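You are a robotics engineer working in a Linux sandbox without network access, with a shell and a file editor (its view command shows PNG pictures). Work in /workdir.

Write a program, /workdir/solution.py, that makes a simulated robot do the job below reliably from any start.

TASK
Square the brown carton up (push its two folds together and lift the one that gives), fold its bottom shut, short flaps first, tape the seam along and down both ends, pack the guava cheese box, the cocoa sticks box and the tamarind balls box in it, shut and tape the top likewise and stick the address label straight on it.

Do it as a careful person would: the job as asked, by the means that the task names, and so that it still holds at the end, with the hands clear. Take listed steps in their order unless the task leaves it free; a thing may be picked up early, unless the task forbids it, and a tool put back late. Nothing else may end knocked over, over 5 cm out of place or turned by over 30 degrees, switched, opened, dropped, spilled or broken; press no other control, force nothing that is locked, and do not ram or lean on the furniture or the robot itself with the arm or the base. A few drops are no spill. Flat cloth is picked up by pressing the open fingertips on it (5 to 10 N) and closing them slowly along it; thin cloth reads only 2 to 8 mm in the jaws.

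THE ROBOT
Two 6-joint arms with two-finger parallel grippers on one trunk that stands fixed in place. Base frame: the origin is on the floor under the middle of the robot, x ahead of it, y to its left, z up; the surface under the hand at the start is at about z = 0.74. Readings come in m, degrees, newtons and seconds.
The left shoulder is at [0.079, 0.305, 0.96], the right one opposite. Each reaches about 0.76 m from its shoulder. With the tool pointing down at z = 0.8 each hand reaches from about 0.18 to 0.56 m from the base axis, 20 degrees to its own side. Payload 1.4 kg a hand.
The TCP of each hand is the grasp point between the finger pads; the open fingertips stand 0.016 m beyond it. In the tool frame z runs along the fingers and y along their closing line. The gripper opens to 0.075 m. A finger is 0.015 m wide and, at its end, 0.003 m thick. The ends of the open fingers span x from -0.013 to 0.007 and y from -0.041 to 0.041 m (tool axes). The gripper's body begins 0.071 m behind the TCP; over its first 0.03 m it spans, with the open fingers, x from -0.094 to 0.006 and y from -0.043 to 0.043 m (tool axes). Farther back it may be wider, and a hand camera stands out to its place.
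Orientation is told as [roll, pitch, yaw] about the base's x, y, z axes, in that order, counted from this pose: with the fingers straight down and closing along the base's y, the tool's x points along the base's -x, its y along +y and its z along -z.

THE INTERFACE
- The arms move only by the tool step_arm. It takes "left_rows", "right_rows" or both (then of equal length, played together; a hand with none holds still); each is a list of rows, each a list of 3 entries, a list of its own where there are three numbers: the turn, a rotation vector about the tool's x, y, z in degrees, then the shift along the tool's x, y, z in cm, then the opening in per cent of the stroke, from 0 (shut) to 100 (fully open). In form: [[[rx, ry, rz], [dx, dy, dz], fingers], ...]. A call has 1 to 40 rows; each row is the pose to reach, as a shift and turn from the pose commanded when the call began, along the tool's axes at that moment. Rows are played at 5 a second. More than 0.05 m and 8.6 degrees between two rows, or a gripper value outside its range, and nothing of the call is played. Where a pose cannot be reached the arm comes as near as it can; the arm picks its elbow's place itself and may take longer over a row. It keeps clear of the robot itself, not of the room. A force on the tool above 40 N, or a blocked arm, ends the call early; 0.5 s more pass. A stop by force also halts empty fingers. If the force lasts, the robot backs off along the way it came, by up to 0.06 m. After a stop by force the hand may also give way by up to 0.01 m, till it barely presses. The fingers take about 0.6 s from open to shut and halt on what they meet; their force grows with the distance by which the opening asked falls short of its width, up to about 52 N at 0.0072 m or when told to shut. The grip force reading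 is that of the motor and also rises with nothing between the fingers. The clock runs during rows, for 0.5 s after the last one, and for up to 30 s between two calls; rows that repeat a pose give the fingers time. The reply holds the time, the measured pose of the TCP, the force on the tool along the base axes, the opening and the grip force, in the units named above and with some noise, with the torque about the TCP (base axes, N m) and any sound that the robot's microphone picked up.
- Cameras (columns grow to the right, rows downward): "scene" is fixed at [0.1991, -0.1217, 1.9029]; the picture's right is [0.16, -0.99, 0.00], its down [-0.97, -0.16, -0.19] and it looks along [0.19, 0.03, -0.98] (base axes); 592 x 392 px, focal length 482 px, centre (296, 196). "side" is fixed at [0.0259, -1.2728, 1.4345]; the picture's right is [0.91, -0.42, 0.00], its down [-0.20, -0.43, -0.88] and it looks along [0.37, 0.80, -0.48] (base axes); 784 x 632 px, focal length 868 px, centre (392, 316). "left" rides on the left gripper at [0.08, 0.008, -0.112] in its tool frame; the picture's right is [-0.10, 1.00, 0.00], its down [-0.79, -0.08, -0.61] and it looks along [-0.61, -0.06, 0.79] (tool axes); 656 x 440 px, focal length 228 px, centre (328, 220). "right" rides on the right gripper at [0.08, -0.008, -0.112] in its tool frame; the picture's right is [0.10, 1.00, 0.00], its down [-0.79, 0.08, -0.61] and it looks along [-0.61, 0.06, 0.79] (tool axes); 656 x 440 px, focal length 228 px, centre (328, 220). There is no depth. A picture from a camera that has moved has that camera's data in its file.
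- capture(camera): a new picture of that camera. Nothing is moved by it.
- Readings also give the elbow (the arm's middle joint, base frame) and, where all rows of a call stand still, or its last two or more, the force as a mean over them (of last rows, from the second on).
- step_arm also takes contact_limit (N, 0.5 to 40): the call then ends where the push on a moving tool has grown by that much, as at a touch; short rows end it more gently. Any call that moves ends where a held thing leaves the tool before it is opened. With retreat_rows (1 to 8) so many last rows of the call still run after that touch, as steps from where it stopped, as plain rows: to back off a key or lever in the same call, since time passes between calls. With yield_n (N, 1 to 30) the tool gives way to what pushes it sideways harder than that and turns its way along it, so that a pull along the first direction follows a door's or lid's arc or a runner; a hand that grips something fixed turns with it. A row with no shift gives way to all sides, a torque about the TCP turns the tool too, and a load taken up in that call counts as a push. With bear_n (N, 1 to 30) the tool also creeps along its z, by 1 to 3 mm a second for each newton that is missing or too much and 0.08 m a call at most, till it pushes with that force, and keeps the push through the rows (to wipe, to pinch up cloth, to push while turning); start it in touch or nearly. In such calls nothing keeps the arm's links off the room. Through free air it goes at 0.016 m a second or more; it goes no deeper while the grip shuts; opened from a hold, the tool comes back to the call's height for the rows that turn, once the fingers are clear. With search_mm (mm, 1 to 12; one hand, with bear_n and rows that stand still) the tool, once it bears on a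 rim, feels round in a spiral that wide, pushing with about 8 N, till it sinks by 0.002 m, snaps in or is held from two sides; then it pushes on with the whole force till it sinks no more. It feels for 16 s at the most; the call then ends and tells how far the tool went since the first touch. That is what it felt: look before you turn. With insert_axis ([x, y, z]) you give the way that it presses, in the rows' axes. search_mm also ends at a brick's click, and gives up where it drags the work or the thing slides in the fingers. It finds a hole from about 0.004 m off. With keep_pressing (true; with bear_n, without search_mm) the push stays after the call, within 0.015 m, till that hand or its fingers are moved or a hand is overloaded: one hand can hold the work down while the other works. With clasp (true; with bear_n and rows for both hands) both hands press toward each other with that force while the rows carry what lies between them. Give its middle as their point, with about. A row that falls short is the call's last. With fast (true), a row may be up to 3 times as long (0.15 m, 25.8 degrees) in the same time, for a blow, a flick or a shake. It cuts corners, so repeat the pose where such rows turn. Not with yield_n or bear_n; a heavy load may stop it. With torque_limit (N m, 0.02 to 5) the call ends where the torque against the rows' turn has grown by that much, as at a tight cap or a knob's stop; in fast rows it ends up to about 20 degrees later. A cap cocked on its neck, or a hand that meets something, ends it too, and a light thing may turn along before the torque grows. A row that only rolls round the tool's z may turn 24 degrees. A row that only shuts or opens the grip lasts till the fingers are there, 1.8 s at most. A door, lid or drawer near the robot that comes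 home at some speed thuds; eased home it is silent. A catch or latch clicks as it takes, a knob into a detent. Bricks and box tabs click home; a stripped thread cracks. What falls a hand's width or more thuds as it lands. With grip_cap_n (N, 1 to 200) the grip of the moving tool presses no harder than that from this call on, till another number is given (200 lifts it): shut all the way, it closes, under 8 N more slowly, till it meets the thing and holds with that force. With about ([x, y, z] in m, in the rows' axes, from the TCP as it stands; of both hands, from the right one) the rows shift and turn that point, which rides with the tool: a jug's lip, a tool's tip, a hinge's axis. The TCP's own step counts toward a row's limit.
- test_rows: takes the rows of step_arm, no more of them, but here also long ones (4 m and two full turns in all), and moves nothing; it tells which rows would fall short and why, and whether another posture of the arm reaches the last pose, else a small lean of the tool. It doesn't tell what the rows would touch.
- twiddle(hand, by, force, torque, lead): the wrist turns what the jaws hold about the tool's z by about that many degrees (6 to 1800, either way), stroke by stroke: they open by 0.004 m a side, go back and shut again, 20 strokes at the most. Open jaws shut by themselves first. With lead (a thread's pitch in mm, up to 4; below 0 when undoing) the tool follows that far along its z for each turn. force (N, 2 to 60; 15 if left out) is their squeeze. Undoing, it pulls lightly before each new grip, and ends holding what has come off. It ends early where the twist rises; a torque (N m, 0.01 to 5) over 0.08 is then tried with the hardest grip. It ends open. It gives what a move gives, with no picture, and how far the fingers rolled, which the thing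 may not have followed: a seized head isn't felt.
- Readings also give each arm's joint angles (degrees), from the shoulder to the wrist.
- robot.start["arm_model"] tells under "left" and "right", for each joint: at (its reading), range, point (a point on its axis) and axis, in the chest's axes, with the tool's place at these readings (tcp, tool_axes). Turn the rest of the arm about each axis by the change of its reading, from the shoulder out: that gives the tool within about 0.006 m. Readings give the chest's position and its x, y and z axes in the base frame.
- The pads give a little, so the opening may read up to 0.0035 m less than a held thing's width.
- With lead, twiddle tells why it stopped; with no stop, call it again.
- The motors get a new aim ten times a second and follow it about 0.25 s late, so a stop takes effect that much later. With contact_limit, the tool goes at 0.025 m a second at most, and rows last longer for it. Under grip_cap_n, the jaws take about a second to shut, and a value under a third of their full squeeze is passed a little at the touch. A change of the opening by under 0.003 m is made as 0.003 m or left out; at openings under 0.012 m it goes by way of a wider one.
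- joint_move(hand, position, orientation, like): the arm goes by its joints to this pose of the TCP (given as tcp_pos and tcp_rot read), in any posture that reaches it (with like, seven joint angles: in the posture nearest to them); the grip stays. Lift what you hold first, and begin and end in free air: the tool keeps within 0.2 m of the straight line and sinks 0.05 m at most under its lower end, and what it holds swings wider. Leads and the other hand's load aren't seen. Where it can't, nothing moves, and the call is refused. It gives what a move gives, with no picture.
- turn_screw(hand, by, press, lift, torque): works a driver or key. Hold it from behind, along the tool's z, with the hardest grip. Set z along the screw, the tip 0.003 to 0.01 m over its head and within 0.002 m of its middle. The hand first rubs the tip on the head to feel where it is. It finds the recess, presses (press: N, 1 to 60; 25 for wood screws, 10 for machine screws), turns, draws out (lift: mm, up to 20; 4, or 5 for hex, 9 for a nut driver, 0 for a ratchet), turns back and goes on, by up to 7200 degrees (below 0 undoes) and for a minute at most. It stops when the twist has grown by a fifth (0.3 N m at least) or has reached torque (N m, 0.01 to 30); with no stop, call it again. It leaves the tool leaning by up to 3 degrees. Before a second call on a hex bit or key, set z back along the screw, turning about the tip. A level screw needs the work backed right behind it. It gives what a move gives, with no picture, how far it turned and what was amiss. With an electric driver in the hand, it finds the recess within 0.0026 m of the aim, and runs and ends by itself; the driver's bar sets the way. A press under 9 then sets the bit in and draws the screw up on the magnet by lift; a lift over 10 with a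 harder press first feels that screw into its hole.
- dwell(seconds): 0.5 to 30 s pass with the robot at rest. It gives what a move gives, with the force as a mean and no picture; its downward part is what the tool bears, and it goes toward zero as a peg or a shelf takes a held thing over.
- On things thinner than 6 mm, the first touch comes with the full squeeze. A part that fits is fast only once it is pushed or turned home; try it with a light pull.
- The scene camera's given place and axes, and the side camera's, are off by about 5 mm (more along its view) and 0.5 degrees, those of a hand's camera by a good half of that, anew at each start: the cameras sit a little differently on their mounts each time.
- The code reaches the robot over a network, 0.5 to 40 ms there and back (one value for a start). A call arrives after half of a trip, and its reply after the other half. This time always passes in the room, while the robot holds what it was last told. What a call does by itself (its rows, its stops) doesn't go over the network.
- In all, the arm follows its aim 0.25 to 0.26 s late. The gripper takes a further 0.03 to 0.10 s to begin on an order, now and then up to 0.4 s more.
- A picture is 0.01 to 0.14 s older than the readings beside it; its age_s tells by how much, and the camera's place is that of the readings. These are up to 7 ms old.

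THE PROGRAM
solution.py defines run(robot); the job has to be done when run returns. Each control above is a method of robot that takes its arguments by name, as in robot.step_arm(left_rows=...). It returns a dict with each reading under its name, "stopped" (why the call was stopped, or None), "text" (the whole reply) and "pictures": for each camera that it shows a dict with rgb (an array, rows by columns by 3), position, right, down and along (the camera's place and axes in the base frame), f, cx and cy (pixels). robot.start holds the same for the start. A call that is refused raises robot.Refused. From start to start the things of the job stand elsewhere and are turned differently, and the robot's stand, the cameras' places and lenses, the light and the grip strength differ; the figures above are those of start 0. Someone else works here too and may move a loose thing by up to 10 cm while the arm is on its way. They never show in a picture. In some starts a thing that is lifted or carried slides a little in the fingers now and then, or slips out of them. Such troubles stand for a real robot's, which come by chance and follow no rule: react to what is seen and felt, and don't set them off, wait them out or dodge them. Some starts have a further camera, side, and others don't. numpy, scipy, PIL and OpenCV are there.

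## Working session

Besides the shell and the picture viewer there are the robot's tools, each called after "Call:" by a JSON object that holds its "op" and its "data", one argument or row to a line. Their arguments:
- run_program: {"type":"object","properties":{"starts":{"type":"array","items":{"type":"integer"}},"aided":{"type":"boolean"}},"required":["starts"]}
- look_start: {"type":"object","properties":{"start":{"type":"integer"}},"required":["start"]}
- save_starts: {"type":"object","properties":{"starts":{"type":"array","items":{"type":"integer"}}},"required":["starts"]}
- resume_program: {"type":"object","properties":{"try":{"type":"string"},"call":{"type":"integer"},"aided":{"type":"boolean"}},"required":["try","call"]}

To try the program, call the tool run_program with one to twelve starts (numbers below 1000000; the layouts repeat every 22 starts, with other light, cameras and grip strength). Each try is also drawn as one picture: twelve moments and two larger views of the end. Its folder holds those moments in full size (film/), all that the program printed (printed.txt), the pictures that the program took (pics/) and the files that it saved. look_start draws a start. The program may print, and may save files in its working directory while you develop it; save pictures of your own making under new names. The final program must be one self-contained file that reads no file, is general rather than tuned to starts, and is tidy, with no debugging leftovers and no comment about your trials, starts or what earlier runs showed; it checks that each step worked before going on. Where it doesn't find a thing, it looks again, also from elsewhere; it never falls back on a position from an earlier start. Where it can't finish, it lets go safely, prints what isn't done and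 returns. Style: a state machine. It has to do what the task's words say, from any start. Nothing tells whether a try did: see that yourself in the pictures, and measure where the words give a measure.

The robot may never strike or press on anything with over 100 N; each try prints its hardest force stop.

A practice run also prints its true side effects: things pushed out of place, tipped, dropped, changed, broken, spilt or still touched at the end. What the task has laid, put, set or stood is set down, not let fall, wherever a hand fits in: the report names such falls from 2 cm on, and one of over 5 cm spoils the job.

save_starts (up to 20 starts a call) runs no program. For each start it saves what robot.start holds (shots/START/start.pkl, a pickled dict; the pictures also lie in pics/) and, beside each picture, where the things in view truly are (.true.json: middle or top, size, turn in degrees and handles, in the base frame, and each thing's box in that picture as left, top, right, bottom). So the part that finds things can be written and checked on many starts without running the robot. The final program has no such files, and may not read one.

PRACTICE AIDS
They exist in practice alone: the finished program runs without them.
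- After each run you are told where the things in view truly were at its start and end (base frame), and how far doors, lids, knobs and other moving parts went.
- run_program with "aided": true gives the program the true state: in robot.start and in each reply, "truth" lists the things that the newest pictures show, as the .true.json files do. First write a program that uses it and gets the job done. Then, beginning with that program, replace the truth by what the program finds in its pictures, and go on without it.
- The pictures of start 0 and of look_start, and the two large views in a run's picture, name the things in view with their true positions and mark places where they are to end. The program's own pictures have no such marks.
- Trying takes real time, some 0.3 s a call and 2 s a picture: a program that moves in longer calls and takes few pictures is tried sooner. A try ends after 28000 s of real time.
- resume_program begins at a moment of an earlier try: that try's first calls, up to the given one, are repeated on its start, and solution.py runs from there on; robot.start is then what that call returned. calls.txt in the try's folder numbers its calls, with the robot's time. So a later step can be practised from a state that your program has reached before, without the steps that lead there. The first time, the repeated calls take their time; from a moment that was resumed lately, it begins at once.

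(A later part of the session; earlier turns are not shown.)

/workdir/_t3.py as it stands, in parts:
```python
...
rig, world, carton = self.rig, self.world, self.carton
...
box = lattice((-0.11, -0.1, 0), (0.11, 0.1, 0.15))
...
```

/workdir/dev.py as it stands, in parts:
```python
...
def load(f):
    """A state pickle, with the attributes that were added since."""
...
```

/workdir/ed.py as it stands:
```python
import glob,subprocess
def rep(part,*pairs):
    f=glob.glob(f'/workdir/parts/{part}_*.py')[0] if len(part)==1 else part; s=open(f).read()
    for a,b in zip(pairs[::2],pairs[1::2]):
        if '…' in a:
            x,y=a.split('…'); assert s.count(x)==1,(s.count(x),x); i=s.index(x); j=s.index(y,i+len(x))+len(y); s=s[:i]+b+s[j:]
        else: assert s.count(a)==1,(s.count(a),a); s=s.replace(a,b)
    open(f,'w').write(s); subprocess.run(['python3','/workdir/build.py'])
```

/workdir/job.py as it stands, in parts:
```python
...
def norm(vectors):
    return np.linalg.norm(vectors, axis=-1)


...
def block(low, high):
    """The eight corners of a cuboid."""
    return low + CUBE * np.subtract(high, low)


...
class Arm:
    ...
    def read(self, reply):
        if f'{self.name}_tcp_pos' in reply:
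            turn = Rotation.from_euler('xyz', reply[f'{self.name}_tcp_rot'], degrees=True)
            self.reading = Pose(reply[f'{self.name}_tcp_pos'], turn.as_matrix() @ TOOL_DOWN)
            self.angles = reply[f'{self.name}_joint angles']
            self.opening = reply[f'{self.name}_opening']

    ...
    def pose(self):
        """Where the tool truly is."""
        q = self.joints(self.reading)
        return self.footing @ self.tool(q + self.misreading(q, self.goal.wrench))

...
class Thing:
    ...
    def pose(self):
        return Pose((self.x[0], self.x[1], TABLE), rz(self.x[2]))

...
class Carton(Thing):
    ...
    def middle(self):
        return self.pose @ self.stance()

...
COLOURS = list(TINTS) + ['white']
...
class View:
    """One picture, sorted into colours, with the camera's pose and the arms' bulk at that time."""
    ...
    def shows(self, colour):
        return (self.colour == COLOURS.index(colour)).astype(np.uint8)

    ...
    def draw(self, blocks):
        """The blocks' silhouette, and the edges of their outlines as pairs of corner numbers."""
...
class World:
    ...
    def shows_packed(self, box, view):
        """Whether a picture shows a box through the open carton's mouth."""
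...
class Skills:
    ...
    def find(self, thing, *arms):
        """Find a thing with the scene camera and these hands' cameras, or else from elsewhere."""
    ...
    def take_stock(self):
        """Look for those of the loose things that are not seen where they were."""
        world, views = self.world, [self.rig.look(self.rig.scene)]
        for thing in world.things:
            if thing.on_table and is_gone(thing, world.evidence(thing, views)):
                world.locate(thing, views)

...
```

```bash
cd /workdir && sed -n 1,140p parts/e_world.py && sed -n 40,110p parts/g_skills.py && sed -n 590,760p parts/h_job.py
```

```text
# ------------------------------------------------------------------------------ the world

class World:
    """What is known of the table and of the things on it."""

    def __init__(self):
        self.carton, self.gun, self.label = Carton(), Gun(), Label()
        self.feeder = Box('label feeder', {'grey': 1, 'white': 0.8, 'blue': 0.8}, (0.108, 0.116, 0.073))
        self.boxes = [Box('guava cheese box', {'pink': 1, 'red': 0.8, 'white': 0}, (0.095, 0.048, 0.032), 1.7),
                      Box('cocoa sticks box', {'orange': 1, 'card': 0.5, 'white': 0}, (0.11, 0.044, 0.036), 1.2),
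                      Box('tamarind balls box', {'green': 1, 'white': 0}, (0.075, 0.05, 0.038), 0.9)]
        self.things = [self.carton, self.gun, self.feeder, *self.boxes]
        self.top = None
        # Till the leaflet has been seen, the arms keep off the table's far side.
        self.leaflet = block((0.58, -0.7, TABLE), (0.9, 0.1, TABLE + 0.3))

    def obstacles(self, but=(), floor=TABLE, also=()):
        """The table, the robot's own stand, the leaflet and the things, with some that are thought of."""
        fixtures = [block((0.1, -1, 0.5), (1.3, 0.6, floor)), block((-0.2, -0.43, 0.83), (0.17, 0.43, 0.9)),
                    self.leaflet]
        things = [thing for thing in self.things + [self.label] if thing.on_table and thing not in but]
        return Solids(np.concatenate([fixtures] + [thing.bulk() for thing in (*things, *also)]))

    def depth_on_top(self, points):
        """How far points lie inside the table top's edges."""
        return (self.top.half[0] - np.abs(points @ self.top.axes[0].T - self.top.origin[0]))[..., :2].min(-1)

    def find_table(self, views):
        """Find the table's top, and the leaflet that leans back from its foot on it."""
        spots = grid((0.55, -0.2), 0.5, 0.75, 0.005).reshape(201, -1, 3)
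        def seen(colour):
            return np.array([look_up(view.shows(colour) * (1 - view.robot), view.project(spots)[0])
                             * (norm(spots - view.pose.p) < 2.2 * (view.pose.p[2] - TABLE))
                             for view in views])
        green = seen('table').any(0)
        (x, y), size, yaw = cv2.minAreaRect(spots[largest_patch(green)][:, :2].astype(np.float32))
        half = np.r_[size, 0.01] / 2
        self.top = Solids([Pose((x, y, TABLE), rz(yaw)) @ block(-half, half)])
        sheet = spots[largest_patch(seen('white').any(0) & ~green & (self.depth_on_top(spots) > 0))]
        yaw = max(range(-40, 41), key=lambda a: ((sheet - sheet.mean(0)) @ rz(a))[:, 0].min())
        local = sheet @ rz(yaw)
        foot = local[local[:, 0] < local[:, 0].min() + 0.03]
        self.leaflet = (Pose(rz(yaw) @ (foot[:, 0].min(), 0, TABLE), rz(yaw) @ ry(15))
                        @ block((0, foot[:, 1].min() - 0.01, 0), (0.15, foot[:, 1].max() + 0.01, 0.31)))

    def evidence(self, thing, views):
        beneath = self.feeder if thing is self.label else None
        others = [other for other in self.things if other.on_table and other not in (thing, beneath)]
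        return {(thing, view): view.evidence(thing, others) for view in views}

    def locate(self, thing, views):
        """Fit a thing to the pictures: at its last place, near it, or else anywhere on the table.

        A thing that someone else has moved belongs where they have put it.
        """
        evidence, before = self.evidence(thing, views), thing.x.copy()
        spots = grid((0.48, -0.2), 0.32, 0.6, 0.01)
        spots = spots[self.depth_on_top(spots) > 0.02]
        spots = spots[Solids([self.leaflet]).gaps(np.c_[spots + 0.02 * UP, 0 * spots[:, 0]]) > 0.01]
        searches = [(grid(before, 0, 0, 1), before[2:3]),
                    (grid(before, 0.04, 0.04, 0.005), before[2] + np.arange(-16, 17, 4)),
                    (spots, np.arange(0, thing.period, 7.5))]
        best, to_beat = before, 0.4
        for guise, (spots, yaws) in itertools.product(thing.guises(), searches if thing.on_table else searches[2:]):
            if to_beat < 0.85:
                thing.x = guise.copy()
                search(thing, evidence, spots, yaws)
                fit({thing: thing.x.copy()}, evidence, (12, 8, 6, 4, 3, 3, 2, 2))
                if is_there(thing, evidence) and outline_match(evidence) >= to_beat:
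                    best, to_beat = thing.x.copy(), outline_match(evidence) + 0.08
        thing.x = best
        thing.x[2] = nearest(best[2], before[2], thing.period)
        if best is before:
            return False
        if thing.home is not None and not thing.handled:
            thing.home += best - before
        thing.on_table, thing.handled = True, False
        return True

    def shows_packed(self, box, view):
        """Whether a picture shows a box through the open carton's mouth."""
        mouth = view.draw(self.carton.rim @ block((-0.09, -0.06, 0.07), (0.09, 0.06, 0.07))[None])[0]
        hues = [name for name in COLOURS if box.colours.get('green' if name == 'table' else name, 0) > 0.7]
        pixel = norm(view.pose.p - self.carton.middle.p) / view.focal
        patch = cv2.morphologyEx(mouth * (1 - view.robot) * sum(map(view.shows, hues)), cv2.MORPH_OPEN,
                                 np.ones((round(0.012 / pixel),) * 2))
        return patch.sum() * pixel ** 2 > 0.025 ** 2

    def fit_shape(self, views):
        """Fit the angles of the carton's walls and flaps, too; this takes views from several sides."""
        carton = self.carton
        carton.sigma[3:] = 3
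        fit({carton: carton.x.copy()}, self.evidence(carton, views), (8, 6, 4, 3, 3, 2, 2))
        carton.sigma[3:] = 0

    def locate_label(self, views):
        """The label lies in the middle of the feeder's front edge; find which edge that is."""
        evidence = self.evidence(self.label, views)
        sides = [self.feeder.pose.turned(rz(90 * k)) @ Label.SEAT for k in range(4)]
        points = inner_points(self.label)
        self.label.put(sides[agreement(evidence, np.array([side @ points for side in sides])).mean(1).argmax()])
        self.feeder.x[2] = self.label.x[2]
        fit({self.label: self.label.x.copy()}, evidence, (8, 6, 4, 3, 2, 2))
        self.label.on_table = agreement(evidence, self.label.pose @ points[None]).mean() > 0.3
        return self.label.on_table

    @staticmethod
    def see_label(expected, views):
        """The label's frame as pictures show it near where it is expected, or None."""
        label = Label()
        label.put(expected)
        label.stance, label.sigma = label.pose.inverse() @ expected, 4 * label.sigma
        evidence = {(label, view): view.evidence(label, []) for view in views}
        if is_gone(label, evidence):
            search(label, evidence, grid(label.x, 0.03, 0.03, 0.005), label.x[2] + np.arange(-30, 31, 6))
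        fit({label: label.x.copy()}, evidence, (30, 20, 12, 8, 5, 3, 2))
        slip = expected.inverse() @ label.pose @ label.stance
        return expected @ Pose(slip.p * (1, 1, 0), rz(slip.yaw)) if is_there(label, evidence) else None

    def orient_flat_carton(self, views):
        """Its outline is the same both ways round; the dark slits between the flaps are not."""
        def darkness(turn):
            line = np.array([(-0.035, y, 0.01) for y in (-0.11, -0.09, -0.07, 0.07, 0.09, 0.11)])
            across = line[:, None] + np.linspace(-0.012, 0.012, 17)[:, None] * (1, 0, 0)
            total = 0
            for view in views:
                pixels = view.project(self.carton.pose.turned(rz(turn)) @ across)[0]
                shade = look_up(view.rgb[..., 0].astype(np.float32), pixels)
                shade = shade[look_up(view.shows('card'), pixels).mean(1) > 0.75]
                total += (1 - shade.min(1) / np.median(shade, 1)).sum()
            return total

        self.carton.x[2] = nearest(self.carton.x[2] + max((0, 180), key=darkness), -90, 360)

    def guess_wrist(self, arm, views):
        """Of a coarse grid of offsets for the wrist's joints, take those that suit the hand's pictures best."""
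        views = [view for view in views if view.owner is arm]
        sights = [(self.evidence(thing, views), thing.pose @ inner_points(thing)[None])
                  for thing in self.things if thing.on_table]


    def put_back(self, arm):
        if arm.load and arm.load is not self.label:
            self.put_down(arm, arm.load.pose)

    def face(self, arm, target, dips=(60, 45, 75), distances=(0.3, 0.36, 0.25, 0.45)):
        """Bring a hand to where its camera has a point in plain view."""
        obstacles, other = self.world.obstacles(), self.rig.other(arm)
        beside = other.bulk(other.goal)
        options = (viewpoint(target, aim(arm.bearing(target) + arm.side * swing, dip), distance)
                   for distance in distances for dip in dips for swing in (-25, 0, -45, 20))
        pose = choose(options, lambda pose: min(self.rig.ease(arm, [pose], obstacles, FULL_OPENING),
                                                1000 * ball_gap(arm.balls(arm.joints(pose)), beside)),
                      'get a look', 15)
        self.rig.travel(arm, pose, FULL_OPENING)

    def find(self, thing, *arms):
        """Find a thing with the scene camera and these hands' cameras, or else from elsewhere."""
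        rig = self.rig
        views = [rig.look(owner) for owner in (rig.scene, *arms)]
        if self.world.locate(thing, views):
            return views
        for arm in rig.arms:
            if not arm.load:
                self.park(arm)
        views = [rig.look(rig.scene)]
        for arm in rig.arms:
            if not arm.load:
                with contextlib.suppress(Trouble):
                    self.face(arm, thing.pose.p, distances=(0.36, 0.45, 0.6))
                views.append(rig.look(arm))
                self.park(arm)
        if not self.world.locate(thing, views):
            raise Trouble(f'the {thing.name} is not to be seen')
        return views

    def take_stock(self):
        """Look for those of the loose things that are not seen where they were."""
        world, views = self.world, [self.rig.look(self.rig.scene)]
        for thing in world.things:
            if thing.on_table and is_gone(thing, world.evidence(thing, views)):
                world.locate(thing, views)

    def approach(self, thing, poses, jaws):
        """Bring hands to poses that were planned for a thing, and see that it is still there."""
        planned = thing.pose
        jaws = jaws if isinstance(jaws, dict) else dict.fromkeys(poses, jaws)
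        for arm, pose in poses.items():
            self.rig.travel(arm, pose, jaws[arm])
        self.find(thing, *poses)
        if not thing.pose.is_near(planned, 0.015, 8):
            raise Moved(f'the {thing.name} has moved')
        for arm, pose in poses.items():
            self.rig.travel(arm, pose, jaws[arm])

    def seems_moved(self, thing, arm):
        """Whether a hand's picture casts doubt on a thing's place."""
        seen, view = copy.deepcopy(thing), self.rig.look(arm)
        evidence = {(seen, view): self.world.evidence(thing, [view])[thing, view]}
        fit({seen: thing.x}, evidence, (30, 20, 12, 8, 5, 3))
        return is_gone(thing, evidence) or not seen.pose.is_near(thing.pose, 0.012, 10)

    def close_in(self, ways, speed=0.05):
        """Go to the first pose of each hand's way, settle there and go on slowly."""
        self.rig.move_together({arm: way[:1] for arm, way in ways.items()})
        self.rig.settle(*ways)
        self.rig.move_together({arm: way[1:] for arm, way in ways.items()}, speed)

    def touch_down(self, arm, pose):
        """Set the fingertips down on what lies under a pose; gives how much higher that is."""
        self.close_in({arm: [pose.raised(0.014), pose.raised(-0.003).pressing(-3 * UP)]}, 0.03)
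        strip.round_corner(strip.UP_WALL, strip.FIRST_HALF)
        strip.roll(strip.FIRST_HALF, 8)
        rig.move(left, flatten(0.002), flatten(0.04))
        carton.upper[:] = 90
        self.park(left)
        strip.roll(strip.SECOND_HALF, 14)
        strip.round_corner(strip.SECOND_HALF, strip.down_wall)
        self.brace(left, [right.goal] + [strip.gun_at(place, strip.PUSH) for place in strip.down_wall],
                   offsets=(-0.01, -0.04, -0.07, 0.04))
        strip.roll(strip.down_wall, 17)
        rig.move(right, strip.gun_at(strip.down_wall[1] - (0.015, 0, 0)))
        self.unbrace(left)
        strip.cut()

    def take_gun(self):
        self.put_gun_down()
        if self.gun_ease(self.gun.pose) < 3:
            self.move_gun(self.zones[:1])
        self.take(self.right, self.gun, Gun.GRIP)

    def put_gun_down(self):
        if self.right.load:
            self.put_down(self.right, self.gun.pose)
        if self.gun.handled:
            self.find(self.gun, self.right)
        if self.gun.on_edge:
            self.move_gun(self.zones[:1])

    def put_gun_back(self):
        """Slide the tape gun to where it lay at first; from too far off it is carried there."""
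        gun, right = self.gun, self.right
        self.put_gun_down()
        home = gun.home_pose
        if gun.pose.is_near(home, 0.025, 12):
            return
        places = [home.toward(gun.pose, share) for share in (0, 0.1, 0.2)]
        if not (gun.pose.is_near(home, 0.26, 75) and self.slide_gun(places)):
            nearby = self.gun_places(home, self.carton.bulk())[0]
            if gun.pose.is_near(nearby, 0.04, 20):
                print('The tape gun lies as near its place as the hand can bring it.')
                return
            self.take_gun()
            self.rig.move(right, right.goal.raised(0.03))
            self.put_down(right, nearby)
        raise Moved('the tape gun has been moved back')

    # -------------------------------------------------------------------------- the boxes

    def packing_grip(self, box, place, obstacles):
        """The grip by which the right hand can take a box from a place to pack it; and its ease."""
        return best_of(map(box.end_grip, (0, 180)), lambda grip: self.rig.ease(
            self.right, column(place @ grip), obstacles, box.jaws))

    def set_aside(self, box, zones):
        """Move a box to a free place; if it can be done, to one well inside the table from which it can be packed.

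        A hand that reaches none leaves the box halfway for the other.
        """
        standing = self.carton if self.carton.bed is None else Carton.made_up(self.bench, None)
        obstacles = self.world.obstacles([box, self.carton], also=[standing])
        spots, yaws = by_distance(grid((0.35, 0.0), 0.2, 0.46, 0.02), HANDOVER), range(-90, 270, 30)
        places = list(self.free_places(box, zones, spots, yaws))
        handy = (place for place in places if self.packing_grip(box, place, obstacles)[1] >= 8)
        tight = self.free_places(box, zones, spots, yaws, margin=0.022, depth=0.018)
        halfway = self.free_places(box, [self.world.leaflet], spots[norm(spots - box.pose.p) > 0.1], yaws, depth=0.04)

        def risk(place):
            return np.digitize(self.world.depth_on_top(place @ box.parts).min(), (0.04, 0.03, 0.02))

        self.carry_box(box, sorted(itertools.islice(handy, 300), key=risk), sorted(places, key=risk), tight, halfway)

    def pack(self):
        """Put the handiest box in the carton: the first two at its ends, the third between them."""
        rig, world, carton, arm = self.rig, self.world, self.carton, self.right
        if any(self.note_if_packed(box) for box in world.boxes if box.on_table and box.handled):
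            return
        self.take_stock()
        end = (1, -1, 0)[len(self.packed)]
        grips = {box: self.packing_grip(box, box.pose, world.obstacles([box]))
                 for box in world.boxes if box not in self.packed}
        box = min(grips, key=lambda box: (grips[box][1] < 2) * norm(box.pose.p - HANDOVER))
        grip, ease = grips[box]

        def way(last_lean):
            near, far = 0.036 * end, (0.0805 - box.size[1] / 2) * end
            return [tip_at(carton.rim @ (x, -0.034, z), carton.pose.R @ ry(-6 * end) @ aim(90, 90 - lean))
                    for x, z, lean in ((near, 0.125, 12), (near, 0.1, 10), (near, -0.007, 5), (far, -0.04, last_lean),
                                       (far, -0.06, last_lean))]

        if ease < 2:
            self.set_aside(box, carton.bulk())
            raise Moved(f'the {box.name} has been brought within reach')
        self.park(self.left)
        self.take(arm, box, grip, BOX_GRIP)
        rig.move(arm, arm.goal.raised(HOVER))
        lean = choose((0, 3, 6), lambda lean: min(map(arm.slack, way(lean))), 'reach into the carton', 3)
        self.approach(carton, {arm: way(lean)[0]}, 0)
        poses = way(lean)
        self.close_in({arm: poses[1:]})
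        arm.load, box.on_table = None, True
        rig.grip(arm, box.size[1] + 0.01)
        rig.move(arm, *poses[-2::-1])
        if not self.note_if_packed(box):
            raise Trouble(f'the {box.name} is not to be seen in the carton')

    def note_if_packed(self, box):
        """Look into the carton for a box, from one place after another."""
        def views():
            yield self.rig.look(self.right)
            self.park(self.right)
            yield self.rig.look(self.rig.scene)
            self.face(self.right, self.carton.rim.p, (75, 65), (0.3, 0.26))
            yield self.rig.look(self.right)

        if any(self.world.shows_packed(box, view) for view in views()):
            box.on_table, self.carton.filled = False, True
            self.packed.append(box)
        return box in self.packed

    # -------------------------------------------------------------------------- the label

    def take_label(self):
        """Pinch the label's free end and peel it off; first drag the carton aside if it is in the way.

        A label that has been peeled off before, and is not on the carton, clings to a finger.
        """
        rig, world, carton, label, arm = self.rig, self.world, self.carton, self.label, self.left
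        aside = self.bench.R[:, 0]

        def way_in(tilt, grip):
            pose = label.pose @ label.stance @ label.tipped(tilt, -0.015) @ grip
            return [pose.backed(0.04), pose.backed(0.03), pose.backed(label.FREE * (cos_sin(tilt)[0] - 1)), pose]

        def jaws(tilt):
            return 0.02 + 2 * label.FREE * cos_sin(tilt)[1]

        def way_out(pose):
            return [pose.backed(0.03).raised(0.03), pose.backed(0.03).raised(0.07)]

        def ease(option):
            (shift, tilt), slant, roll = option
            moved, grip = carton.at(carton.pose.moved(shift * aside)), label.grip(slant, roll)
            obstacles, standing = world.obstacles([label, carton], also=[moved]), world.obstacles([carton], TABLE - 0.1)
            return (1 if shift else 2.5) * least(
                lambda: rig.ease(arm, way_in(tilt, grip), obstacles, jaws(tilt)),
                lambda: min(map(arm.slack, way_out(way_in(tilt, grip)[-1]))),
                lambda: rig.ease(arm, [moved.rim @ LABEL_PLACE @ LABEL_LAYING @ grip], obstacles, 0.015),
                lambda: 1000 * standing.gap(placed(moved.pose, moved.balls)) + 50 * (not shift))

        def drag():
            first = self.right.upright(carton.rim @ (0.03, 0, 0))
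            return [first, first.moved((shift + 0.01) * aside)]

        plans = sorted(itertools.product((0, 0.05, 0.1, 0.14), (18, 26, 34, 42)), key=lambda plan: plan[1] + 80 * plan[0])
        self.park(self.right)
        self.face(arm, world.feeder.pose @ label.SEAT @ label.stance.p, distances=(0.22, 0.28))
        if not world.locate_label(self.find(world.feeder, arm)):
            if not label.handled:
                raise Trouble('the label is not on its feeder')
            rig.grip(arm, 0)
            arm.load = label
            return
        (shift, tilt), slant, roll = choose(itertools.product(plans, (0, 10, -10, 20, -20, 30), (-90, 90)),
                                            ease, 'take the label', 7)
        if shift:
            self.drag(carton, self.right, drag, BRACE_JAWS, 9)
            raise Moved('the carton has been dragged aside')
        grip = label.grip(slant, roll)
        ready, *way, taken = way_in(tilt, grip)
        self.approach(world.feeder, {arm: ready}, jaws(tilt))
        self.close_in({arm: way}, 0.03)
```

```bash
cd /workdir && grep -n "COLOURS" parts/*.py && grep -n "def shows" -A14 parts/[a-d]*.py && cat _t.py | head -80
```

```text
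parts/d_vision.py:12:COLOURS = list(TINTS) + ['white']
parts/d_vision.py:74:            return np.full(self.size, COLOURS.index('blue'))
parts/d_vision.py:79:        colour[(colour == COLOURS.index('grey')) & (tint[..., 2] > 0.05)] = COLOURS.index('white')
parts/d_vision.py:80:        colour[(colour == COLOURS.index('table')) & (tint[..., 2] < -1.15)] = COLOURS.index('grey')
parts/d_vision.py:81:        colour[(colour == COLOURS.index('table')) & within_print(logs[..., 0])] = COLOURS.index('green')
parts/d_vision.py:85:        return (self.colour == COLOURS.index(colour)).astype(np.uint8)
parts/d_vision.py:112:        weights = np.array([thing.colours.get(name, -1) for name in COLOURS], np.float32)
parts/e_world.py:83:        hues = [name for name in COLOURS if box.colours.get('green' if name == 'table' else name, 0) > 0.7]
parts/d_vision.py:84:    def shows(self, colour):
parts/d_vision.py-85-        return (self.colour == COLOURS.index(colour)).astype(np.uint8)
parts/d_vision.py-86-
parts/d_vision.py-87-    def mask_robot(self):
parts/d_vision.py-88-        self.robot = np.zeros(self.size, np.uint8)
parts/d_vision.py-89-        for arm, (q, opening) in self.postures.items():
parts/d_vision.py-90-            balls = arm.balls(q + arm.x[:6], opening)
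parts/d_vision.py-91-            for pixel, depth, radius in zip(*self.project(balls[:, :3]), balls[:, 3]):
parts/d_vision.py-92-                if depth > radius + 0.03:
parts/d_vision.py-93-                    slant = math.hypot(self.focal, norm(pixel - self.centre))
parts/d_vision.py-94-                    cv2.circle(self.robot, pixel.round().astype(int).tolist(),
parts/d_vision.py-95-                               int(slant * (radius + 0.004) / depth) + 2, 1, -1)
parts/d_vision.py-96-
parts/d_vision.py-97-    def draw(self, blocks):
parts/d_vision.py-98-        """The blocks' silhouette, and the edges of their outlines as pairs of corner numbers."""
from dev import *
import json
def areas(w,box,view):
    mouth=view.draw(w.carton.rim@block((-0.09,-0.06,0.07),(0.09,0.06,0.07))[None])[0]*(1-view.robot)
    pixel=norm(view.pose.p-w.carton.middle.p)/view.focal
    bright=view.rgb.max(2).astype(float); card=bright[(mouth*view.shows('card'))>0]
    if not len(card): return np.zeros(5)
    ref=np.median(card)
    hues=[name for name in COLOURS if box.colours.get('green' if name=='table' else name,0)>0.7]
    return np.array([cv2.morphologyEx((mouth*sum(map(view.shows,hues))*(bright>k*ref)).astype(np.uint8),cv2.MORPH_OPEN,np.ones((round(0.012/pixel),)*2)).sum()**0.5*pixel*1e3 for k in(0,0.6,0.8,1,1.3)])
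rows=[]
for d in sorted(glob.glob('runs/16[15]_start*'))+sorted(glob.glob('runs/15[56]_start*')):
    L=open(d+'/log.txt').read().splitlines()
    ent=[(int(l[1:l.index(']')]),l) for l in L if l.startswith('[')]
    pics=sorted(f for f in os.listdir(d+'/pics') if f.endswith('png') and not f.startswith('000'))
    caps=[int(l.split()[0]) for l in open(d+'/calls.txt') if 'capture' in l]
    pics.sort(key=lambda f:int(f.split('_')[0]))
    if len(pics)!=len(caps): print(d,len(pics),len(caps)); continue
    byc=dict(zip(caps,pics))
    for (n0,l0),(n1,l1) in zip(ent,ent[1:]):
        if 'pack the' in l0 and l0.split(' ',2)[2]!=l1.split(' ',2)[2] and os.path.exists(f'{d}/st/{n1}.pkl'):
            j,*_=load(f'{d}/st/{n1}.pkl'); f=byc.get(n1)
            if not f: print('no pic',d,n1); continue
            p=json.load(open(f'{d}/pics/{f[:-4]}.json')); p['rgb']=np.array(Image.open(f'{d}/pics/{f}').convert('RGB'))
            v=View(p,j.right if 'right' in f else j.rig.scene,j.rig.arms,j.rig.table_tints)
            for box in j.world.boxes:
                rows.append((box.name[:5],'new' if box is j.packed[-1] else 'in' if box in j.packed else 'out',d[-3:],f,areas(j.world,box,v)))
for name in('guava','cocoa','tamar'):
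    for s in('new','out'):
        R=[r for r in rows if r[:2]==(name,s)]; A=np.array([r[4] for r in R])
        print(name,s,len(A),'min',A.min(0).round(),'p10',np.percentile(A,10,0).round(),'p90',np.percentile(A,90,0).round(),'max',A.max(0).round())
        for r in R:
            if (s=='new' and r[4][3]<35) or (s=='out' and r[4][1]>15): print('    ',*r[2:4],r[4].round())
```

```bash
cd /workdir && sed -n 1,110p parts/h_job.py
```

```text
# ------------------------------------------------------------------------------ the job

class Job(Skills):
    """The states of the job. Each looks at how things stand, and does what is left to do."""

    def __init__(self, robot):
        super().__init__(robot)
        self.bench = self.squaring_place = None
        self.turning_spot = self.zones = None
        self.packed = []

    def run(self, state=0):
        """Go through the states. One that fails is entered again, till its patience is used up."""
        setbacks = collections.Counter()
        while state < len(STATES) and setbacks[state] < PATIENCE:
            name, step = STATES[state]
            try:
                step(self)
                state += 1
            except Moved:
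                setbacks[state] += 1
                if self.right.load:
                    self.recover()
            except (Trouble, ValueError, IndexError) as trouble:
                print(f'While trying to {name}: {trouble}.')
                setbacks[state] += 3
                self.recover()
        self.recover()
        print('Not done: ' + '; '.join(name for name, _ in STATES[state:]) if STATES[state:] else 'Done.')

    # -------------------------------------------------------------------------- getting ready

    def survey(self):
        """Find all things, and calibrate the arms and the cameras on them."""
        rig, world = self.rig, self.world
        self.park(*rig.arms)
        views = [rig.look(rig.scene)]
        world.find_table(views)
        for thing in world.things:
            world.locate(thing, views)
        for arm in rig.arms:
            for pose in self.survey_poses(arm):
                rig.travel(arm, pose)
                views.append(rig.look(arm))
            self.park(arm)
        fingers = [fingertip_term([view for view in views if view.owner is arm]) for arm in rig.arms]
        if self.carton.on_table or world.locate(self.carton, views):
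            for arm in rig.arms:
                world.guess_wrist(arm, views)
            for reaches in ((20, 14, 10, 7, 5), (10, 7, 5)):
                world.calibrate(views, [thing for thing in world.things if thing.on_table], reaches, fingers)
                world.orient_flat_carton(views)
        missing = [thing for thing in world.things if not world.locate(thing, views)]
        if missing or not world.locate_label(views):
            raise Trouble(f'the {(missing + [self.label])[0].name} is not to be seen')
        world.calibrate(views, world.things + [self.label], (6, 4, 3, 2, 2), fingers)
        world.find_table(views)
        self.gun.home = self.gun.x.copy()

    def survey_poses(self, arm, count=10):
        """Poses well above the table, in postures that differ as much as they can."""
        obstacles = self.world.obstacles(floor=TABLE + 0.08)
        sights = [self.carton, self.carton, self.gun if arm is self.right else self.world.feeder]
        targets = [thing.pose.p for thing in sights if thing.on_table] or [BEST_BENCH]
        poses = (viewpoint(RANDOM.choice(targets), aim(*RANDOM.uniform((-110, 15, -150), (110, 90, 150))),
                           RANDOM.uniform(0.25, 0.42)) for _ in range(4000))
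        poses = list(itertools.islice((pose for pose in poses if self.rig.ease(arm, [pose], obstacles) > 25), 60))
        q = np.array([arm.joints(pose) for pose in [arm.goal] + poses])
        distances, chosen, tour = norm(q[:, None] - q), [0], [0]
        for _ in range(count):
            chosen.append(distances[chosen].min(0).argmax())
        while set(chosen) - set(tour):
            tour.append(min(set(chosen) - set(tour), key=lambda k: distances[tour[-1], k]))
        return [poses[k - 1] for k in tour[1:]]

    def lay_out(self):
        """Choose where to square the carton and where to work on it, clear of what has to stay."""
        rig, world, carton = self.rig, self.world, self.carton
        standing = world.obstacles([carton, self.gun, *world.boxes], floor=TABLE - 0.1)
        box = lattice((-0.11, -0.1, 0), (0.11, 0.1, 0.15))
        outside = fold_grip(2).moved((0.02, 0, 0.004))
        swing = [outside, outside.backed(0.04), fold_grip(70), fold_grip(140)]

        def places(turns, weights=1):
            options = itertools.product(grid(BEST_BENCH - (0.03, 0.05, 0), 0.07, 0.12, 0.01), turns)
            options = sorted(options, key=lambda option: norm(np.r_[(option[0] - BEST_BENCH) * weights, option[1] / 400]))
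            return (Pose(spot, rz(BENCH_YAW + turn)) for spot, turn in options)

        def room(place, points):
            return min(1000 * standing.gap(placed(place, points)) - 12, 1000 * world.depth_on_top(place.p) - 90)

        def squaring_ease(place):
            squared = Carton.made_up(place, Carton.FRONT)
            return least(lambda: room(place, lattice((-0.235, -0.125, 0), (0.25, 0.125, 0.07))),
                         lambda: self.fold_stop(place, standing)[1] - 4,
                         lambda: rig.ease(self.right, [place @ pose for pose in swing], standing, 0),
                         lambda: 1000 * world.depth_on_top(place @ outside.p) - 20,
                         lambda: self.plan_haul(squared, [None], [self.bench], standing)[1] or 0.1)

        self.bench = choose(places([0], (3, 1, 1)), lambda place: min(room(place, box), 1000 * place.p[0] - 390),
                            'find room to work')
        self.squaring_place, ease = best_of(places(range(-3, -20, -4)), squaring_ease)
        if ease < 1:
            self.squaring_place = choose(places(range(-3, -28, -4)), squaring_ease, 'find room to square the carton', 5)
        goal = self.flat_goal.p
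        self.turning_spot = choose(
            by_distance(grid(goal, 0.14, 0.14, 0.02), goal),
            lambda spot: min(min(1000 * standing.gap(placed(pose, FLAT_SHEET)), 1000 * world.depth_on_top(pose.p) - 60)
                             for pose in self.sliding_path(spot)[1:]), 'turn the flat carton', 25)
        self.zones = [self.bench @ block((-0.2, -0.16, 0), (0.25, 0.4, 0.2)),
```

```bash
cd /workdir && cat > _e.py <<'EOF'
from ed import rep
rep('e', '''        """Whether a picture shows a box through the open carton's mouth."""
        mouth = view.draw(self.carton.rim @ block((-0.09, -0.06, 0.07), (0.09, 0.06, 0.07))[None])[0]
        hues = [name for name in COLOURS if box.colours.get('green' if name == 'table' else name, 0) > 0.7]
        pixel = norm(view.pose.p - self.carton.middle.p) / view.focal
        patch = cv2.morphologyEx(mouth * (1 - view.robot) * sum(map(view.shows, hues)), cv2.MORPH_OPEN,
                                 np.ones((round(0.012 / pixel),) * 2))
''', '''        """Whether a picture shows a box through the open carton's mouth. Card in deep shade looks orange, too."""
        mouth = view.draw(self.carton.rim @ block((-0.09, -0.06, 0.07), (0.09, 0.06, 0.07))[None])[0] * (1 - view.robot)
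        hues = [name for name in COLOURS if box.colours.get('green' if name == 'table' else name, 0) > 0.7]
        if 'orange' in hues:
            light = view.rgb.max(2)
            card = light[mouth * view.shows('card') > 0]
            mouth *= light > (0.6 * np.median(card) if len(card) else 255)
        pixel = norm(view.pose.p - self.carton.middle.p) / view.focal
        patch = cv2.morphologyEx(mouth * sum(map(view.shows, hues)), cv2.MORPH_OPEN, np.ones((round(0.012 / pixel),) * 2))
''')
rep('h', '''        if any(self.note_if_packed(box) for box in world.boxes if box.on_table and box.handled):
            return
        self.take_stock()
''', '''        self.take_stock()
        if any(self.has_dropped_in(box) for box in world.boxes if box.on_table and box.handled):
            return
''', '''    def note_if_packed(self, box):
''', '''    def has_dropped_in(self, box):
        """Look for a box that has left the hand: all over the table first, then in the carton."""
        with contextlib.suppress(Trouble):
            self.find(box)
            return False
        return self.note_if_packed(box)

    def note_if_packed(self, box):
''')
EOF
python3 _e.py && awk 'length>125' job.py | wc -l && grep -n "def draw" -A16 parts/d_vision.py && grep -n "def take\b" -A36 parts/g_skills.py && grep -n "def recover" -A30 parts/*.py
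```

```text
0
97:    def draw(self, blocks):
98-        """The blocks' silhouette, and the edges of their outlines as pairs of corner numbers."""
99-        mask, edges = np.zeros(self.size, np.uint8), []
100-        for k, (pixels, depths) in enumerate(zip(*self.project(blocks))):
101-            if depths.min() > 0.02:
102-                hull = cv2.convexHull(pixels.astype(np.float32), returnPoints=False).ravel()
103-                cv2.fillConvexPoly(mask, (pixels[hull] * 16).round().astype(np.int32), 1, shift=4)
104-                edges += zip(8 * k + hull, 8 * k + np.roll(hull, -1))
105-        return mask, np.array(edges, int).reshape(-1, 2)
106-
107-    def evidence(self, thing, others):
108-        """Per pixel: 1 in the thing's colours, -1 in others, 0 where something may hide it.
109-
110-        Thin print on it is passed over, and white amid its colours counts half, as a gleam.
111-        """
112-        weights = np.array([thing.colours.get(name, -1) for name in COLOURS], np.float32)
113-        shown = cv2.morphologyEx(weights[self.colour], cv2.MORPH_CLOSE, np.ones((5, 5)))
113:    def take(self, arm, thing, grip, force=200, away=Pose.raised):
114-        """Grasp a thing, as a rule from above; grip is the tool's pose in the thing's frame."""
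115-        for wary in (True, False):
116-            self.approach(thing, {arm: away(thing.pose @ grip, HOVER)}, thing.jaws)
117-            pose = thing.pose @ grip
118-            self.rig.move(arm, away(pose, 0.04))
119-            if not (wary and self.seems_moved(thing, arm)):
120-                self.close_in({arm: [away(pose, 0.04), pose]})
121-                if not (wary and self.seems_moved(thing, arm)):
122-                    break
123-            self.rig.move(arm, away(pose, HOVER))
124-        self.rig.grip(arm, 0, force)
125-        if arm.opening < thing.thinnest:
126-            raise Trouble(f'the {arm.name} hand missed the {thing.name}')
127-        arm.load, arm.grip, thing.on_table, thing.handled = thing, grip, False, True
128-
129-    def pinch(self, arm):
130-        self.rig.grip(arm, 0)
131-        if arm.opening < 0.001:
132-            raise Trouble(f'the {arm.name} hand missed the flap')
133-
134-    def braces(self, arm, carton, other_poses, offsets=(-0.01, -0.04, 0.04), enough=30):
135-        """Poses on the carton's shut upper side, clear of where the other hand has to go; and their ease."""
136-        rig, other, roof = self.rig, self.rig.other(arm), carton.roof
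137-        obstacles = self.world.obstacles([self.carton], also=[carton])
138-        beside = np.vstack([other.bulk(pose) for pose in other_poses])
139-
140-        def ease(pose):
141-            return least(lambda: rig.ease(arm, [pose.raised(0.012)], obstacles, BRACE_JAWS),
142-                         lambda: 8 + 1000 * min(ball_gap(arm.bulk(way, BRACE_JAWS), beside)
143-                                                for way in (pose.raised(0.02), pose.pressing(-BRACE * UP))))
144-
145-        return ranked((tip_at(roof @ (x, y, 0), aim(arm.side * azimuth, dip, arm.side * roll))
146-                       for x in offsets for y in (0, -0.03, -0.045, 0.03) for roll in (-40, -20, -60, 45)
147-                       for azimuth in (*range(-30, -106, -15), -15) for dip in (56, 62, 48, 40)), ease, enough)
148-
149-    def brace(self, arm, other_poses, **where):
parts/g_skills.py:21:    def recover(self):
parts/g_skills.py-22-        """Stop pressing, put down what is held and draw the hands back, as far as each of that goes."""
parts/g_skills.py-23-        arms = sorted(self.rig.arms, key=lambda arm: bool(arm.load))
parts/g_skills.py-24-        for arm, step in [*itertools.product(arms, [self.withdraw]), *itertools.product(arms, [self.put_back, self.park])]:
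parts/g_skills.py-25-            try:
parts/g_skills.py-26-                step(arm)
parts/g_skills.py-27-            except Trouble as trouble:
parts/g_skills.py-28-                print(f'While drawing the {arm.name} hand back: {trouble}.')
parts/g_skills.py-29-
parts/g_skills.py-30-    def withdraw(self, arm):
parts/g_skills.py-31-        """Take a hand a little way off what it touches or pinches."""
parts/g_skills.py-32-        rig, obstacles = self.rig, self.world.obstacles()
parts/g_skills.py-33-        if rig.room(arm, arm.joints(arm.pose), obstacles) < 0.015:
parts/g_skills.py-34-            pose = arm.pose
parts/g_skills.py-35-            rig.move(arm, pose)
parts/g_skills.py-36-            if not arm.load and arm.opening > arm.jaws + 0.001:
parts/g_skills.py-37-                rig.grip(arm, min(arm.opening + 0.015, FULL_OPENING))
parts/g_skills.py-38-            ways = [pose.backed(back).raised(up) for back, up in ((0.04, 0.01), (0.03, 0.03), (0, 0.05), (0.02, 0.15))]
parts/g_skills.py-39-            rig.move(arm, best_of(ways, lambda way: rig.ease(arm, [way], obstacles))[0] or ways[0], speed=0.05)
parts/g_skills.py-40-
parts/g_skills.py-41-    def put_back(self, arm):
parts/g_skills.py-42-        if arm.load and arm.load is not self.label:
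parts/g_skills.py-43-            self.put_down(arm, arm.load.pose)
parts/g_skills.py-44-
parts/g_skills.py-45-    def face(self, arm, target, dips=(60, 45, 75), distances=(0.3, 0.36, 0.25, 0.45)):
parts/g_skills.py-46-        """Bring a hand to where its camera has a point in plain view."""
parts/g_skills.py-47-        obstacles, other = self.world.obstacles(), self.rig.other(arm)
parts/g_skills.py-48-        beside = other.bulk(other.goal)
parts/g_skills.py-49-        options = (viewpoint(target, aim(arm.bearing(target) + arm.side * swing, dip), distance)
parts/g_skills.py-50-                   for distance in distances for dip in dips for swing in (-25, 0, -45, 20))
parts/g_skills.py-51-        pose = choose(options, lambda pose: min(self.rig.ease(arm, [pose], obstacles, FULL_OPENING),
```

```bash
cd /workdir && cat > _t2.py <<'EOF'
from dev import *
import json, collections
tally=collections.Counter()
for d in sorted(glob.glob('runs/165_start*')):
    L=open(d+'/log.txt').read().splitlines()
    ent=[(int(l[1:l.index(']')]),l) for l in L if l.startswith('[')]
    pics=sorted(f for f in os.listdir(d+'/pics') if f.endswith('png') and not f.startswith('000'))
    caps=[int(l.split()[0]) for l in open(d+'/calls.txt') if 'capture' in l]
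    pics.sort(key=lambda f:int(f.split('_')[0]))
    if len(pics)!=len(caps): continue
    byc=dict(zip(caps,pics))
    for (n0,l0),(n1,l1) in zip(ent,ent[1:]):
        if 'pack the' in l0 and l0.split(' ',2)[2]!=l1.split(' ',2)[2] and os.path.exists(f'{d}/st/{n1}.pkl'):
            j,*_=load(f'{d}/st/{n1}.pkl'); f=byc.get(n1)
            if not f: continue
            p=json.load(open(f'{d}/pics/{f[:-4]}.json')); p['rgb']=np.array(Image.open(f'{d}/pics/{f}').convert('RGB'))
            v=View(p,j.right if 'right' in f else j.rig.scene,j.rig.arms,j.rig.table_tints)
            for box in j.world.boxes:
                tally[box.name[:5],'new' if box is j.packed[-1] else 'in' if box in j.packed else 'out',bool(j.world.shows_packed(box,v))]+=1
for k in sorted(tally): print(k,tally[k])
EOF
timeout 300 python3 _t2.py; cp job.py solution.py; cp job.py tmp/job_169.py; python3 -c "import solution"
```

```text
('cocoa', 'in', True) 6
('cocoa', 'new', True) 12
('cocoa', 'out', False) 18
('guava', 'in', True) 14
('guava', 'new', True) 12
('guava', 'out', False) 10
('tamar', 'in', False) 6
('tamar', 'in', True) 10
('tamar', 'new', True) 12
('tamar', 'out', False) 8
```

Call:
{"op": "run_program", "data": {
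  "starts": [126,127,128,129,130,131,132,133,134,135,145,146]
}}

```text
start 126: the program ran to its end; ended at 1308 s after 831 calls; force stops 0; side effects: none; picture: runs/169_start126/film.png
truly, at the start (base frame, m): guava cheese box middle [0.27, 0.143, 0.756], turned 119.0 degrees; brown carton inside top [0.491, -0.139, 0.813], turned -172.0 degrees; cocoa sticks box middle [0.549, 0.016, 0.758], turned 34.0 degrees; tamarind balls box middle [0.315, -0.01, 0.759], turned -165.0 degrees; address label middle [0.493, 0.14, 0.815], turned -90.0 degrees; brown carton back wall middle [0.359, -0.203, 0.751], turned to 178.0 degrees (shut 90.0, open 0.0); brown carton right wall middle [0.324, -0.208, 0.744], turned to 2.0 degrees (shut 90.0, open 0.0); brown carton back top flap middle [0.371, -0.289, 0.751], turned to 0.0 degrees (shut 90.0, open 0.0); brown carton right top flap middle [0.336, -0.29, 0.744], turned to -0.0 degrees (shut 90.0, open 0.0); brown carton back bottom flap middle [0.347, -0.118, 0.751], turned to 0.0 degrees (shut 90.0, open 0.0); brown carton right bottom flap middle [0.312, -0.127, 0.744], turned to -0.0 degrees (shut 90.0, open 0.0); brown carton front top flap middle [0.509, -0.269, 0.742], turned to 0.0 degrees (shut 90.0, open 0.0); brown carton front bottom flap middle [0.485, -0.098, 0.742], turned to 0.0 degrees (shut 90.0, open 0.0); brown carton left wall middle [0.532, -0.179, 0.748], turned to 2.0 degrees (shut 90.0, open 0.0); brown carton left top flap middle [0.544, -0.26, 0.748], turned to 0.0 degrees (shut 90.0, open 0.0); brown carton left bottom flap middle [0.52, -0.097, 0.748], turned to 0.0 degrees (shut 90.0, open 0.0)
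truly, at the end (base frame, m): brown carton middle [0.352, -0.108, 0.792], turned 92.0 degrees; guava cheese box middle [0.417, -0.163, 0.763], turned 0.0 degrees; brown carton inside top [0.423, -0.106, 0.748], turned 92.0 degrees; cocoa sticks box middle [0.421, -0.103, 0.761], turned 2.0 degrees; tamarind balls box middle [0.403, -0.049, 0.766], turned -174.0 degrees; address label middle [0.387, -0.1, 0.845], turned -176.0 degrees; red tape gun middle [0.455, -0.546, 0.769], turned 9.0 degrees
truly, parts that move: brown carton back wall turns from 90 (shut) to 0 (open) degrees: 178 at the start, 45 to 178 on the way, 90.8 at the end; brown carton right wall turns from 90 (shut) to 0 (open) degrees: 2 at the start, 2 to 135 on the way, 89.2 at the end; brown carton back top flap turns from 90 (shut) to 0 (open) degrees: 0 at the start, -1.8 to 90.3 on the way, 90.2 at the end; brown carton right top flap turns from 90 (shut) to 0 (open) degrees: -0 at the start, -0 to 93.5 on the way, 90 at the end; brown carton back bottom flap turns from 90 (shut) to 0 (open) degrees: 0 at the start, -2.3 to 90.3 on the way, 90 at the end; brown carton right bottom flap turns from 90 (shut) to 0 (open) degrees: -0 at the start, -0 to 97.2 on the way, 89.7 at the end; brown carton front top flap turns from 90 (shut) to 0 (open) degrees: 0 at the start, -4 to 90.4 on the way, 90.3 at the end; brown carton front bottom flap turns from 90 (shut) to 0 (open) degrees: 0 at the start, -0.3 to 90.4 on the way, 90 at the end
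While trying to make room: the left hand has lost what it held.
Done.

start 127: the program ran to its end; ended at 1145 s after 725 calls; force stops 0; side effects: none; picture: runs/169_start127/film.png
truly, at the start (base frame, m): brown carton middle [0.389, -0.111, 0.742], turned -64.0 degrees; guava cheese box middle [0.254, 0.234, 0.756], turned -88.0 degrees; brown carton inside top [0.349, -0.131, 0.813], turned -64.0 degrees; cocoa sticks box middle [0.453, 0.109, 0.758], turned -4.0 degrees; tamarind balls box middle [0.217, 0.085, 0.759], turned 129.0 degrees; address label middle [0.396, 0.215, 0.815], turned -75.0 degrees; brown carton left bottom flap middle [0.3, -0.116, 0.748], turned to 0.0 degrees (shut 90.0, open 0.0); brown carton front bottom flap middle [0.311, -0.149, 0.742], turned to 0.0 degrees (shut 90.0, open 0.0); brown carton left wall middle [0.374, -0.08, 0.748], turned to 2.0 degrees (shut 90.0, open 0.0); brown carton left top flap middle [0.448, -0.044, 0.748], turned to 0.0 degrees (shut 90.0, open 0.0); brown carton back bottom flap middle [0.372, -0.275, 0.751], turned to 0.0 degrees (shut 90.0, open 0.0); brown carton front top flap middle [0.467, -0.074, 0.742], turned to 0.0 degrees (shut 90.0, open 0.0); brown carton back wall middle [0.45, -0.237, 0.751], turned to 178.0 degrees (shut 90.0, open 0.0); brown carton right bottom flap middle [0.391, -0.305, 0.744], turned to -0.0 degrees (shut 90.0, open 0.0); brown carton right wall middle [0.465, -0.269, 0.744], turned to 2.0 degrees (shut 90.0, open 0.0); brown carton back top flap middle [0.528, -0.2, 0.751], turned to 0.0 degrees (shut 90.0, open 0.0)
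truly, at the end (base frame, m): brown carton middle [0.35, -0.111, 0.792], turned 91.0 degrees; guava cheese box middle [0.408, -0.112, 0.759], turned 2.0 degrees; brown carton inside top [0.422, -0.11, 0.748], turned 91.0 degrees; cocoa sticks box middle [0.421, -0.054, 0.765], turned 4.0 degrees; address label middle [0.387, -0.1, 0.845], turned -177.0 degrees; red tape gun middle [0.305, -0.513, 0.769], turned 15.0 degrees
truly, parts that move: brown carton left bottom flap turns from 90 (shut) to 0 (open) degrees: 0 at the start, 0 to 93.5 on the way, 89.7 at the end; brown carton front bottom flap turns from 90 (shut) to 0 (open) degrees: 0 at the start, 0 to 90.4 on the way, 90 at the end; brown carton left wall turns from 90 (shut) to 0 (open) degrees: 2 at the start, 2 to 135 on the way, 89.7 at the end; brown carton left top flap turns from 90 (shut) to 0 (open) degrees: 0 at the start, 0 to 93.5 on the way, 90 at the end; brown carton back bottom flap turns from 90 (shut) to 0 (open) degrees: 0 at the start, -1.3 to 90.3 on the way, 90 at the end; brown carton front top flap turns from 90 (shut) to 0 (open) degrees: 0 at the start, -3.8 to 90.4 on the way, 90.3 at the end; brown carton back wall turns from 90 (shut) to 0 (open) degrees: 178 at the start, 45 to 178 on the way, 90.3 at the end; brown carton right bottom flap turns from 90 (shut) to 0 (open) degrees: -0 at the start, -0 to 92.9 on the way, 89.7 at the end
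Done.

start 128: the program ran to its end; ended at 618 s after 363 calls; force stops 0; side effects: none; picture: runs/169_start128/film.png
truly, at the start (base frame, m): brown carton middle [0.368, -0.247, 0.742], turned -47.0 degrees; guava cheese box middle [0.383, 0.095, 0.756], turned -31.0 degrees; brown carton inside top [0.336, -0.277, 0.813], turned -47.0 degrees; cocoa sticks box middle [0.463, -0.086, 0.758], turned 2.0 degrees; tamarind balls box middle [0.324, -0.023, 0.759], turned 56.0 degrees; address label middle [0.601, -0.003, 0.815], turned -91.0 degrees; brown carton left bottom flap middle [0.284, -0.278, 0.748], turned to 0.0 degrees (shut 90.0, open 0.0); brown carton front bottom flap middle [0.305, -0.306, 0.742], turned to 0.0 degrees (shut 90.0, open 0.0); brown carton left wall middle [0.344, -0.221, 0.748], turned to 2.0 degrees (shut 90.0, open 0.0); brown carton back bottom flap middle [0.401, -0.408, 0.751], turned to 0.0 degrees (shut 90.0, open 0.0); brown carton back wall middle [0.464, -0.349, 0.751], turned to 178.0 degrees (shut 90.0, open 0.0); brown carton right bottom flap middle [0.428, -0.431, 0.744], turned to -0.0 degrees (shut 90.0, open 0.0); brown carton left top flap middle [0.404, -0.165, 0.748], turned to 0.0 degrees (shut 90.0, open 0.0); brown carton front top flap middle [0.431, -0.188, 0.742], turned to 0.0 degrees (shut 90.0, open 0.0); brown carton right wall middle [0.488, -0.375, 0.744], turned to 2.0 degrees (shut 90.0, open 0.0); brown carton back top flap middle [0.527, -0.29, 0.751], turned to 0.0 degrees (shut 90.0, open 0.0)
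truly, at the end (base frame, m): brown carton middle [0.356, -0.122, 0.861], turned -86.0 degrees; guava cheese box middle [0.374, 0.132, 0.756], turned 59.0 degrees; cocoa sticks box middle [0.495, 0.113, 0.758], turned -1.0 degrees; tamarind balls box middle [0.276, 0.157, 0.759], turned -91.0 degrees; address label middle [0.601, -0.003, 0.815], turned -91.0 degrees; red tape gun middle [0.424, -0.428, 0.767], turned 90.0 degrees; brown carton right bottom flap middle [0.433, -0.188, 0.91], turned to 86.8 degrees (shut 90.0, open 0.0)
truly, parts that move: brown carton left bottom flap turns from 90 (shut) to 0 (open) degrees: 0 at the start, 0 to 94 on the way, 87.4 at the end; brown carton front bottom flap turns from 90 (shut) to 0 (open) degrees: 0 at the start, 0 to 90.4 on the way, 50.8 at the end; brown carton left wall turns from 90 (shut) to 0 (open) degrees: 2 at the start, 2 to 135 on the way, 89.1 at the end; brown carton back bottom flap turns from 90 (shut) to 0 (open) degrees: 0 at the start, -3.2 to 84.3 on the way, 41.9 at the end; brown carton back wall turns from 90 (shut) to 0 (open) degrees: 178 at the start, 45 to 178 on the way, 90.9 at the end; brown carton right bottom flap turns from 90 (shut) to 0 (open) degrees: -0 at the start, -0 to 98.9 on the way, 86.8 at the end; brown carton left top flap turns from 90 (shut) to 0 (open) degrees: 0 at the start, 0 to 0.4 on the way, 0.3 at the end; brown carton front top flap turns from 90 (shut) to 0 (open) degrees: 0 at the start, 0 to 6.6 on the way, 1.6 at the end
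While trying to tape the bottom: the right hand has lost what it held.
While trying to tape the bottom: the tape gun is not to be seen.
While trying to tape the bottom: the tape gun is not to be seen.
While trying to tape the bottom: the tape gun is not to be seen.
While trying to tape the bottom: the tape gun is not to be seen.
While trying to tape the bottom: the tape gun is not to be seen.
Not done: tape the bottom; put the tape gun down; lay the carton on its end; stand it on its bottom; pack the first box; pack the second box; pack the third box; fold the top shut; tape the top; put the tape gun back; lay the label on; press the label down

start 129: the program ran to its end; ended at 1222 s after 797 calls; force stops 0; side effects: none; picture: runs/169_start129/film.png
truly, at the start (base frame, m): guava cheese box middle [0.369, 0.125, 0.756], turned -62.0 degrees; brown carton inside top [0.31, -0.274, 0.813], turned -59.0 degrees; cocoa sticks box middle [0.477, -0.009, 0.758], turned -13.0 degrees; tamarind balls box middle [0.278, -0.027, 0.759], turned -30.0 degrees; address label middle [0.468, 0.127, 0.815], turned -89.0 degrees; brown carton left wall middle [0.33, -0.221, 0.748], turned to 2.0 degrees (shut 90.0, open 0.0); brown carton left bottom flap middle [0.259, -0.263, 0.748], turned to 0.0 degrees (shut 90.0, open 0.0); brown carton front bottom flap middle [0.274, -0.296, 0.742], turned to 0.0 degrees (shut 90.0, open 0.0); brown carton left top flap middle [0.401, -0.179, 0.748], turned to 0.0 degrees (shut 90.0, open 0.0); brown carton front top flap middle [0.422, -0.207, 0.742], turned to 0.0 degrees (shut 90.0, open 0.0); brown carton back wall middle [0.42, -0.372, 0.751], turned to 178.0 degrees (shut 90.0, open 0.0); brown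 carton back bottom flap middle [0.345, -0.416, 0.751], turned to 0.0 degrees (shut 90.0, open 0.0); brown carton back top flap middle [0.494, -0.327, 0.751], turned to 0.0 degrees (shut 90.0, open 0.0); brown carton right wall middle [0.438, -0.402, 0.744], turned to 2.0 degrees (shut 90.0, open 0.0); brown carton right bottom flap middle [0.367, -0.444, 0.744], turned to -0.0 degrees (shut 90.0, open 0.0); brown carton right top flap middle [0.508, -0.36, 0.744], turned to -0.0 degrees (shut 90.0, open 0.0)
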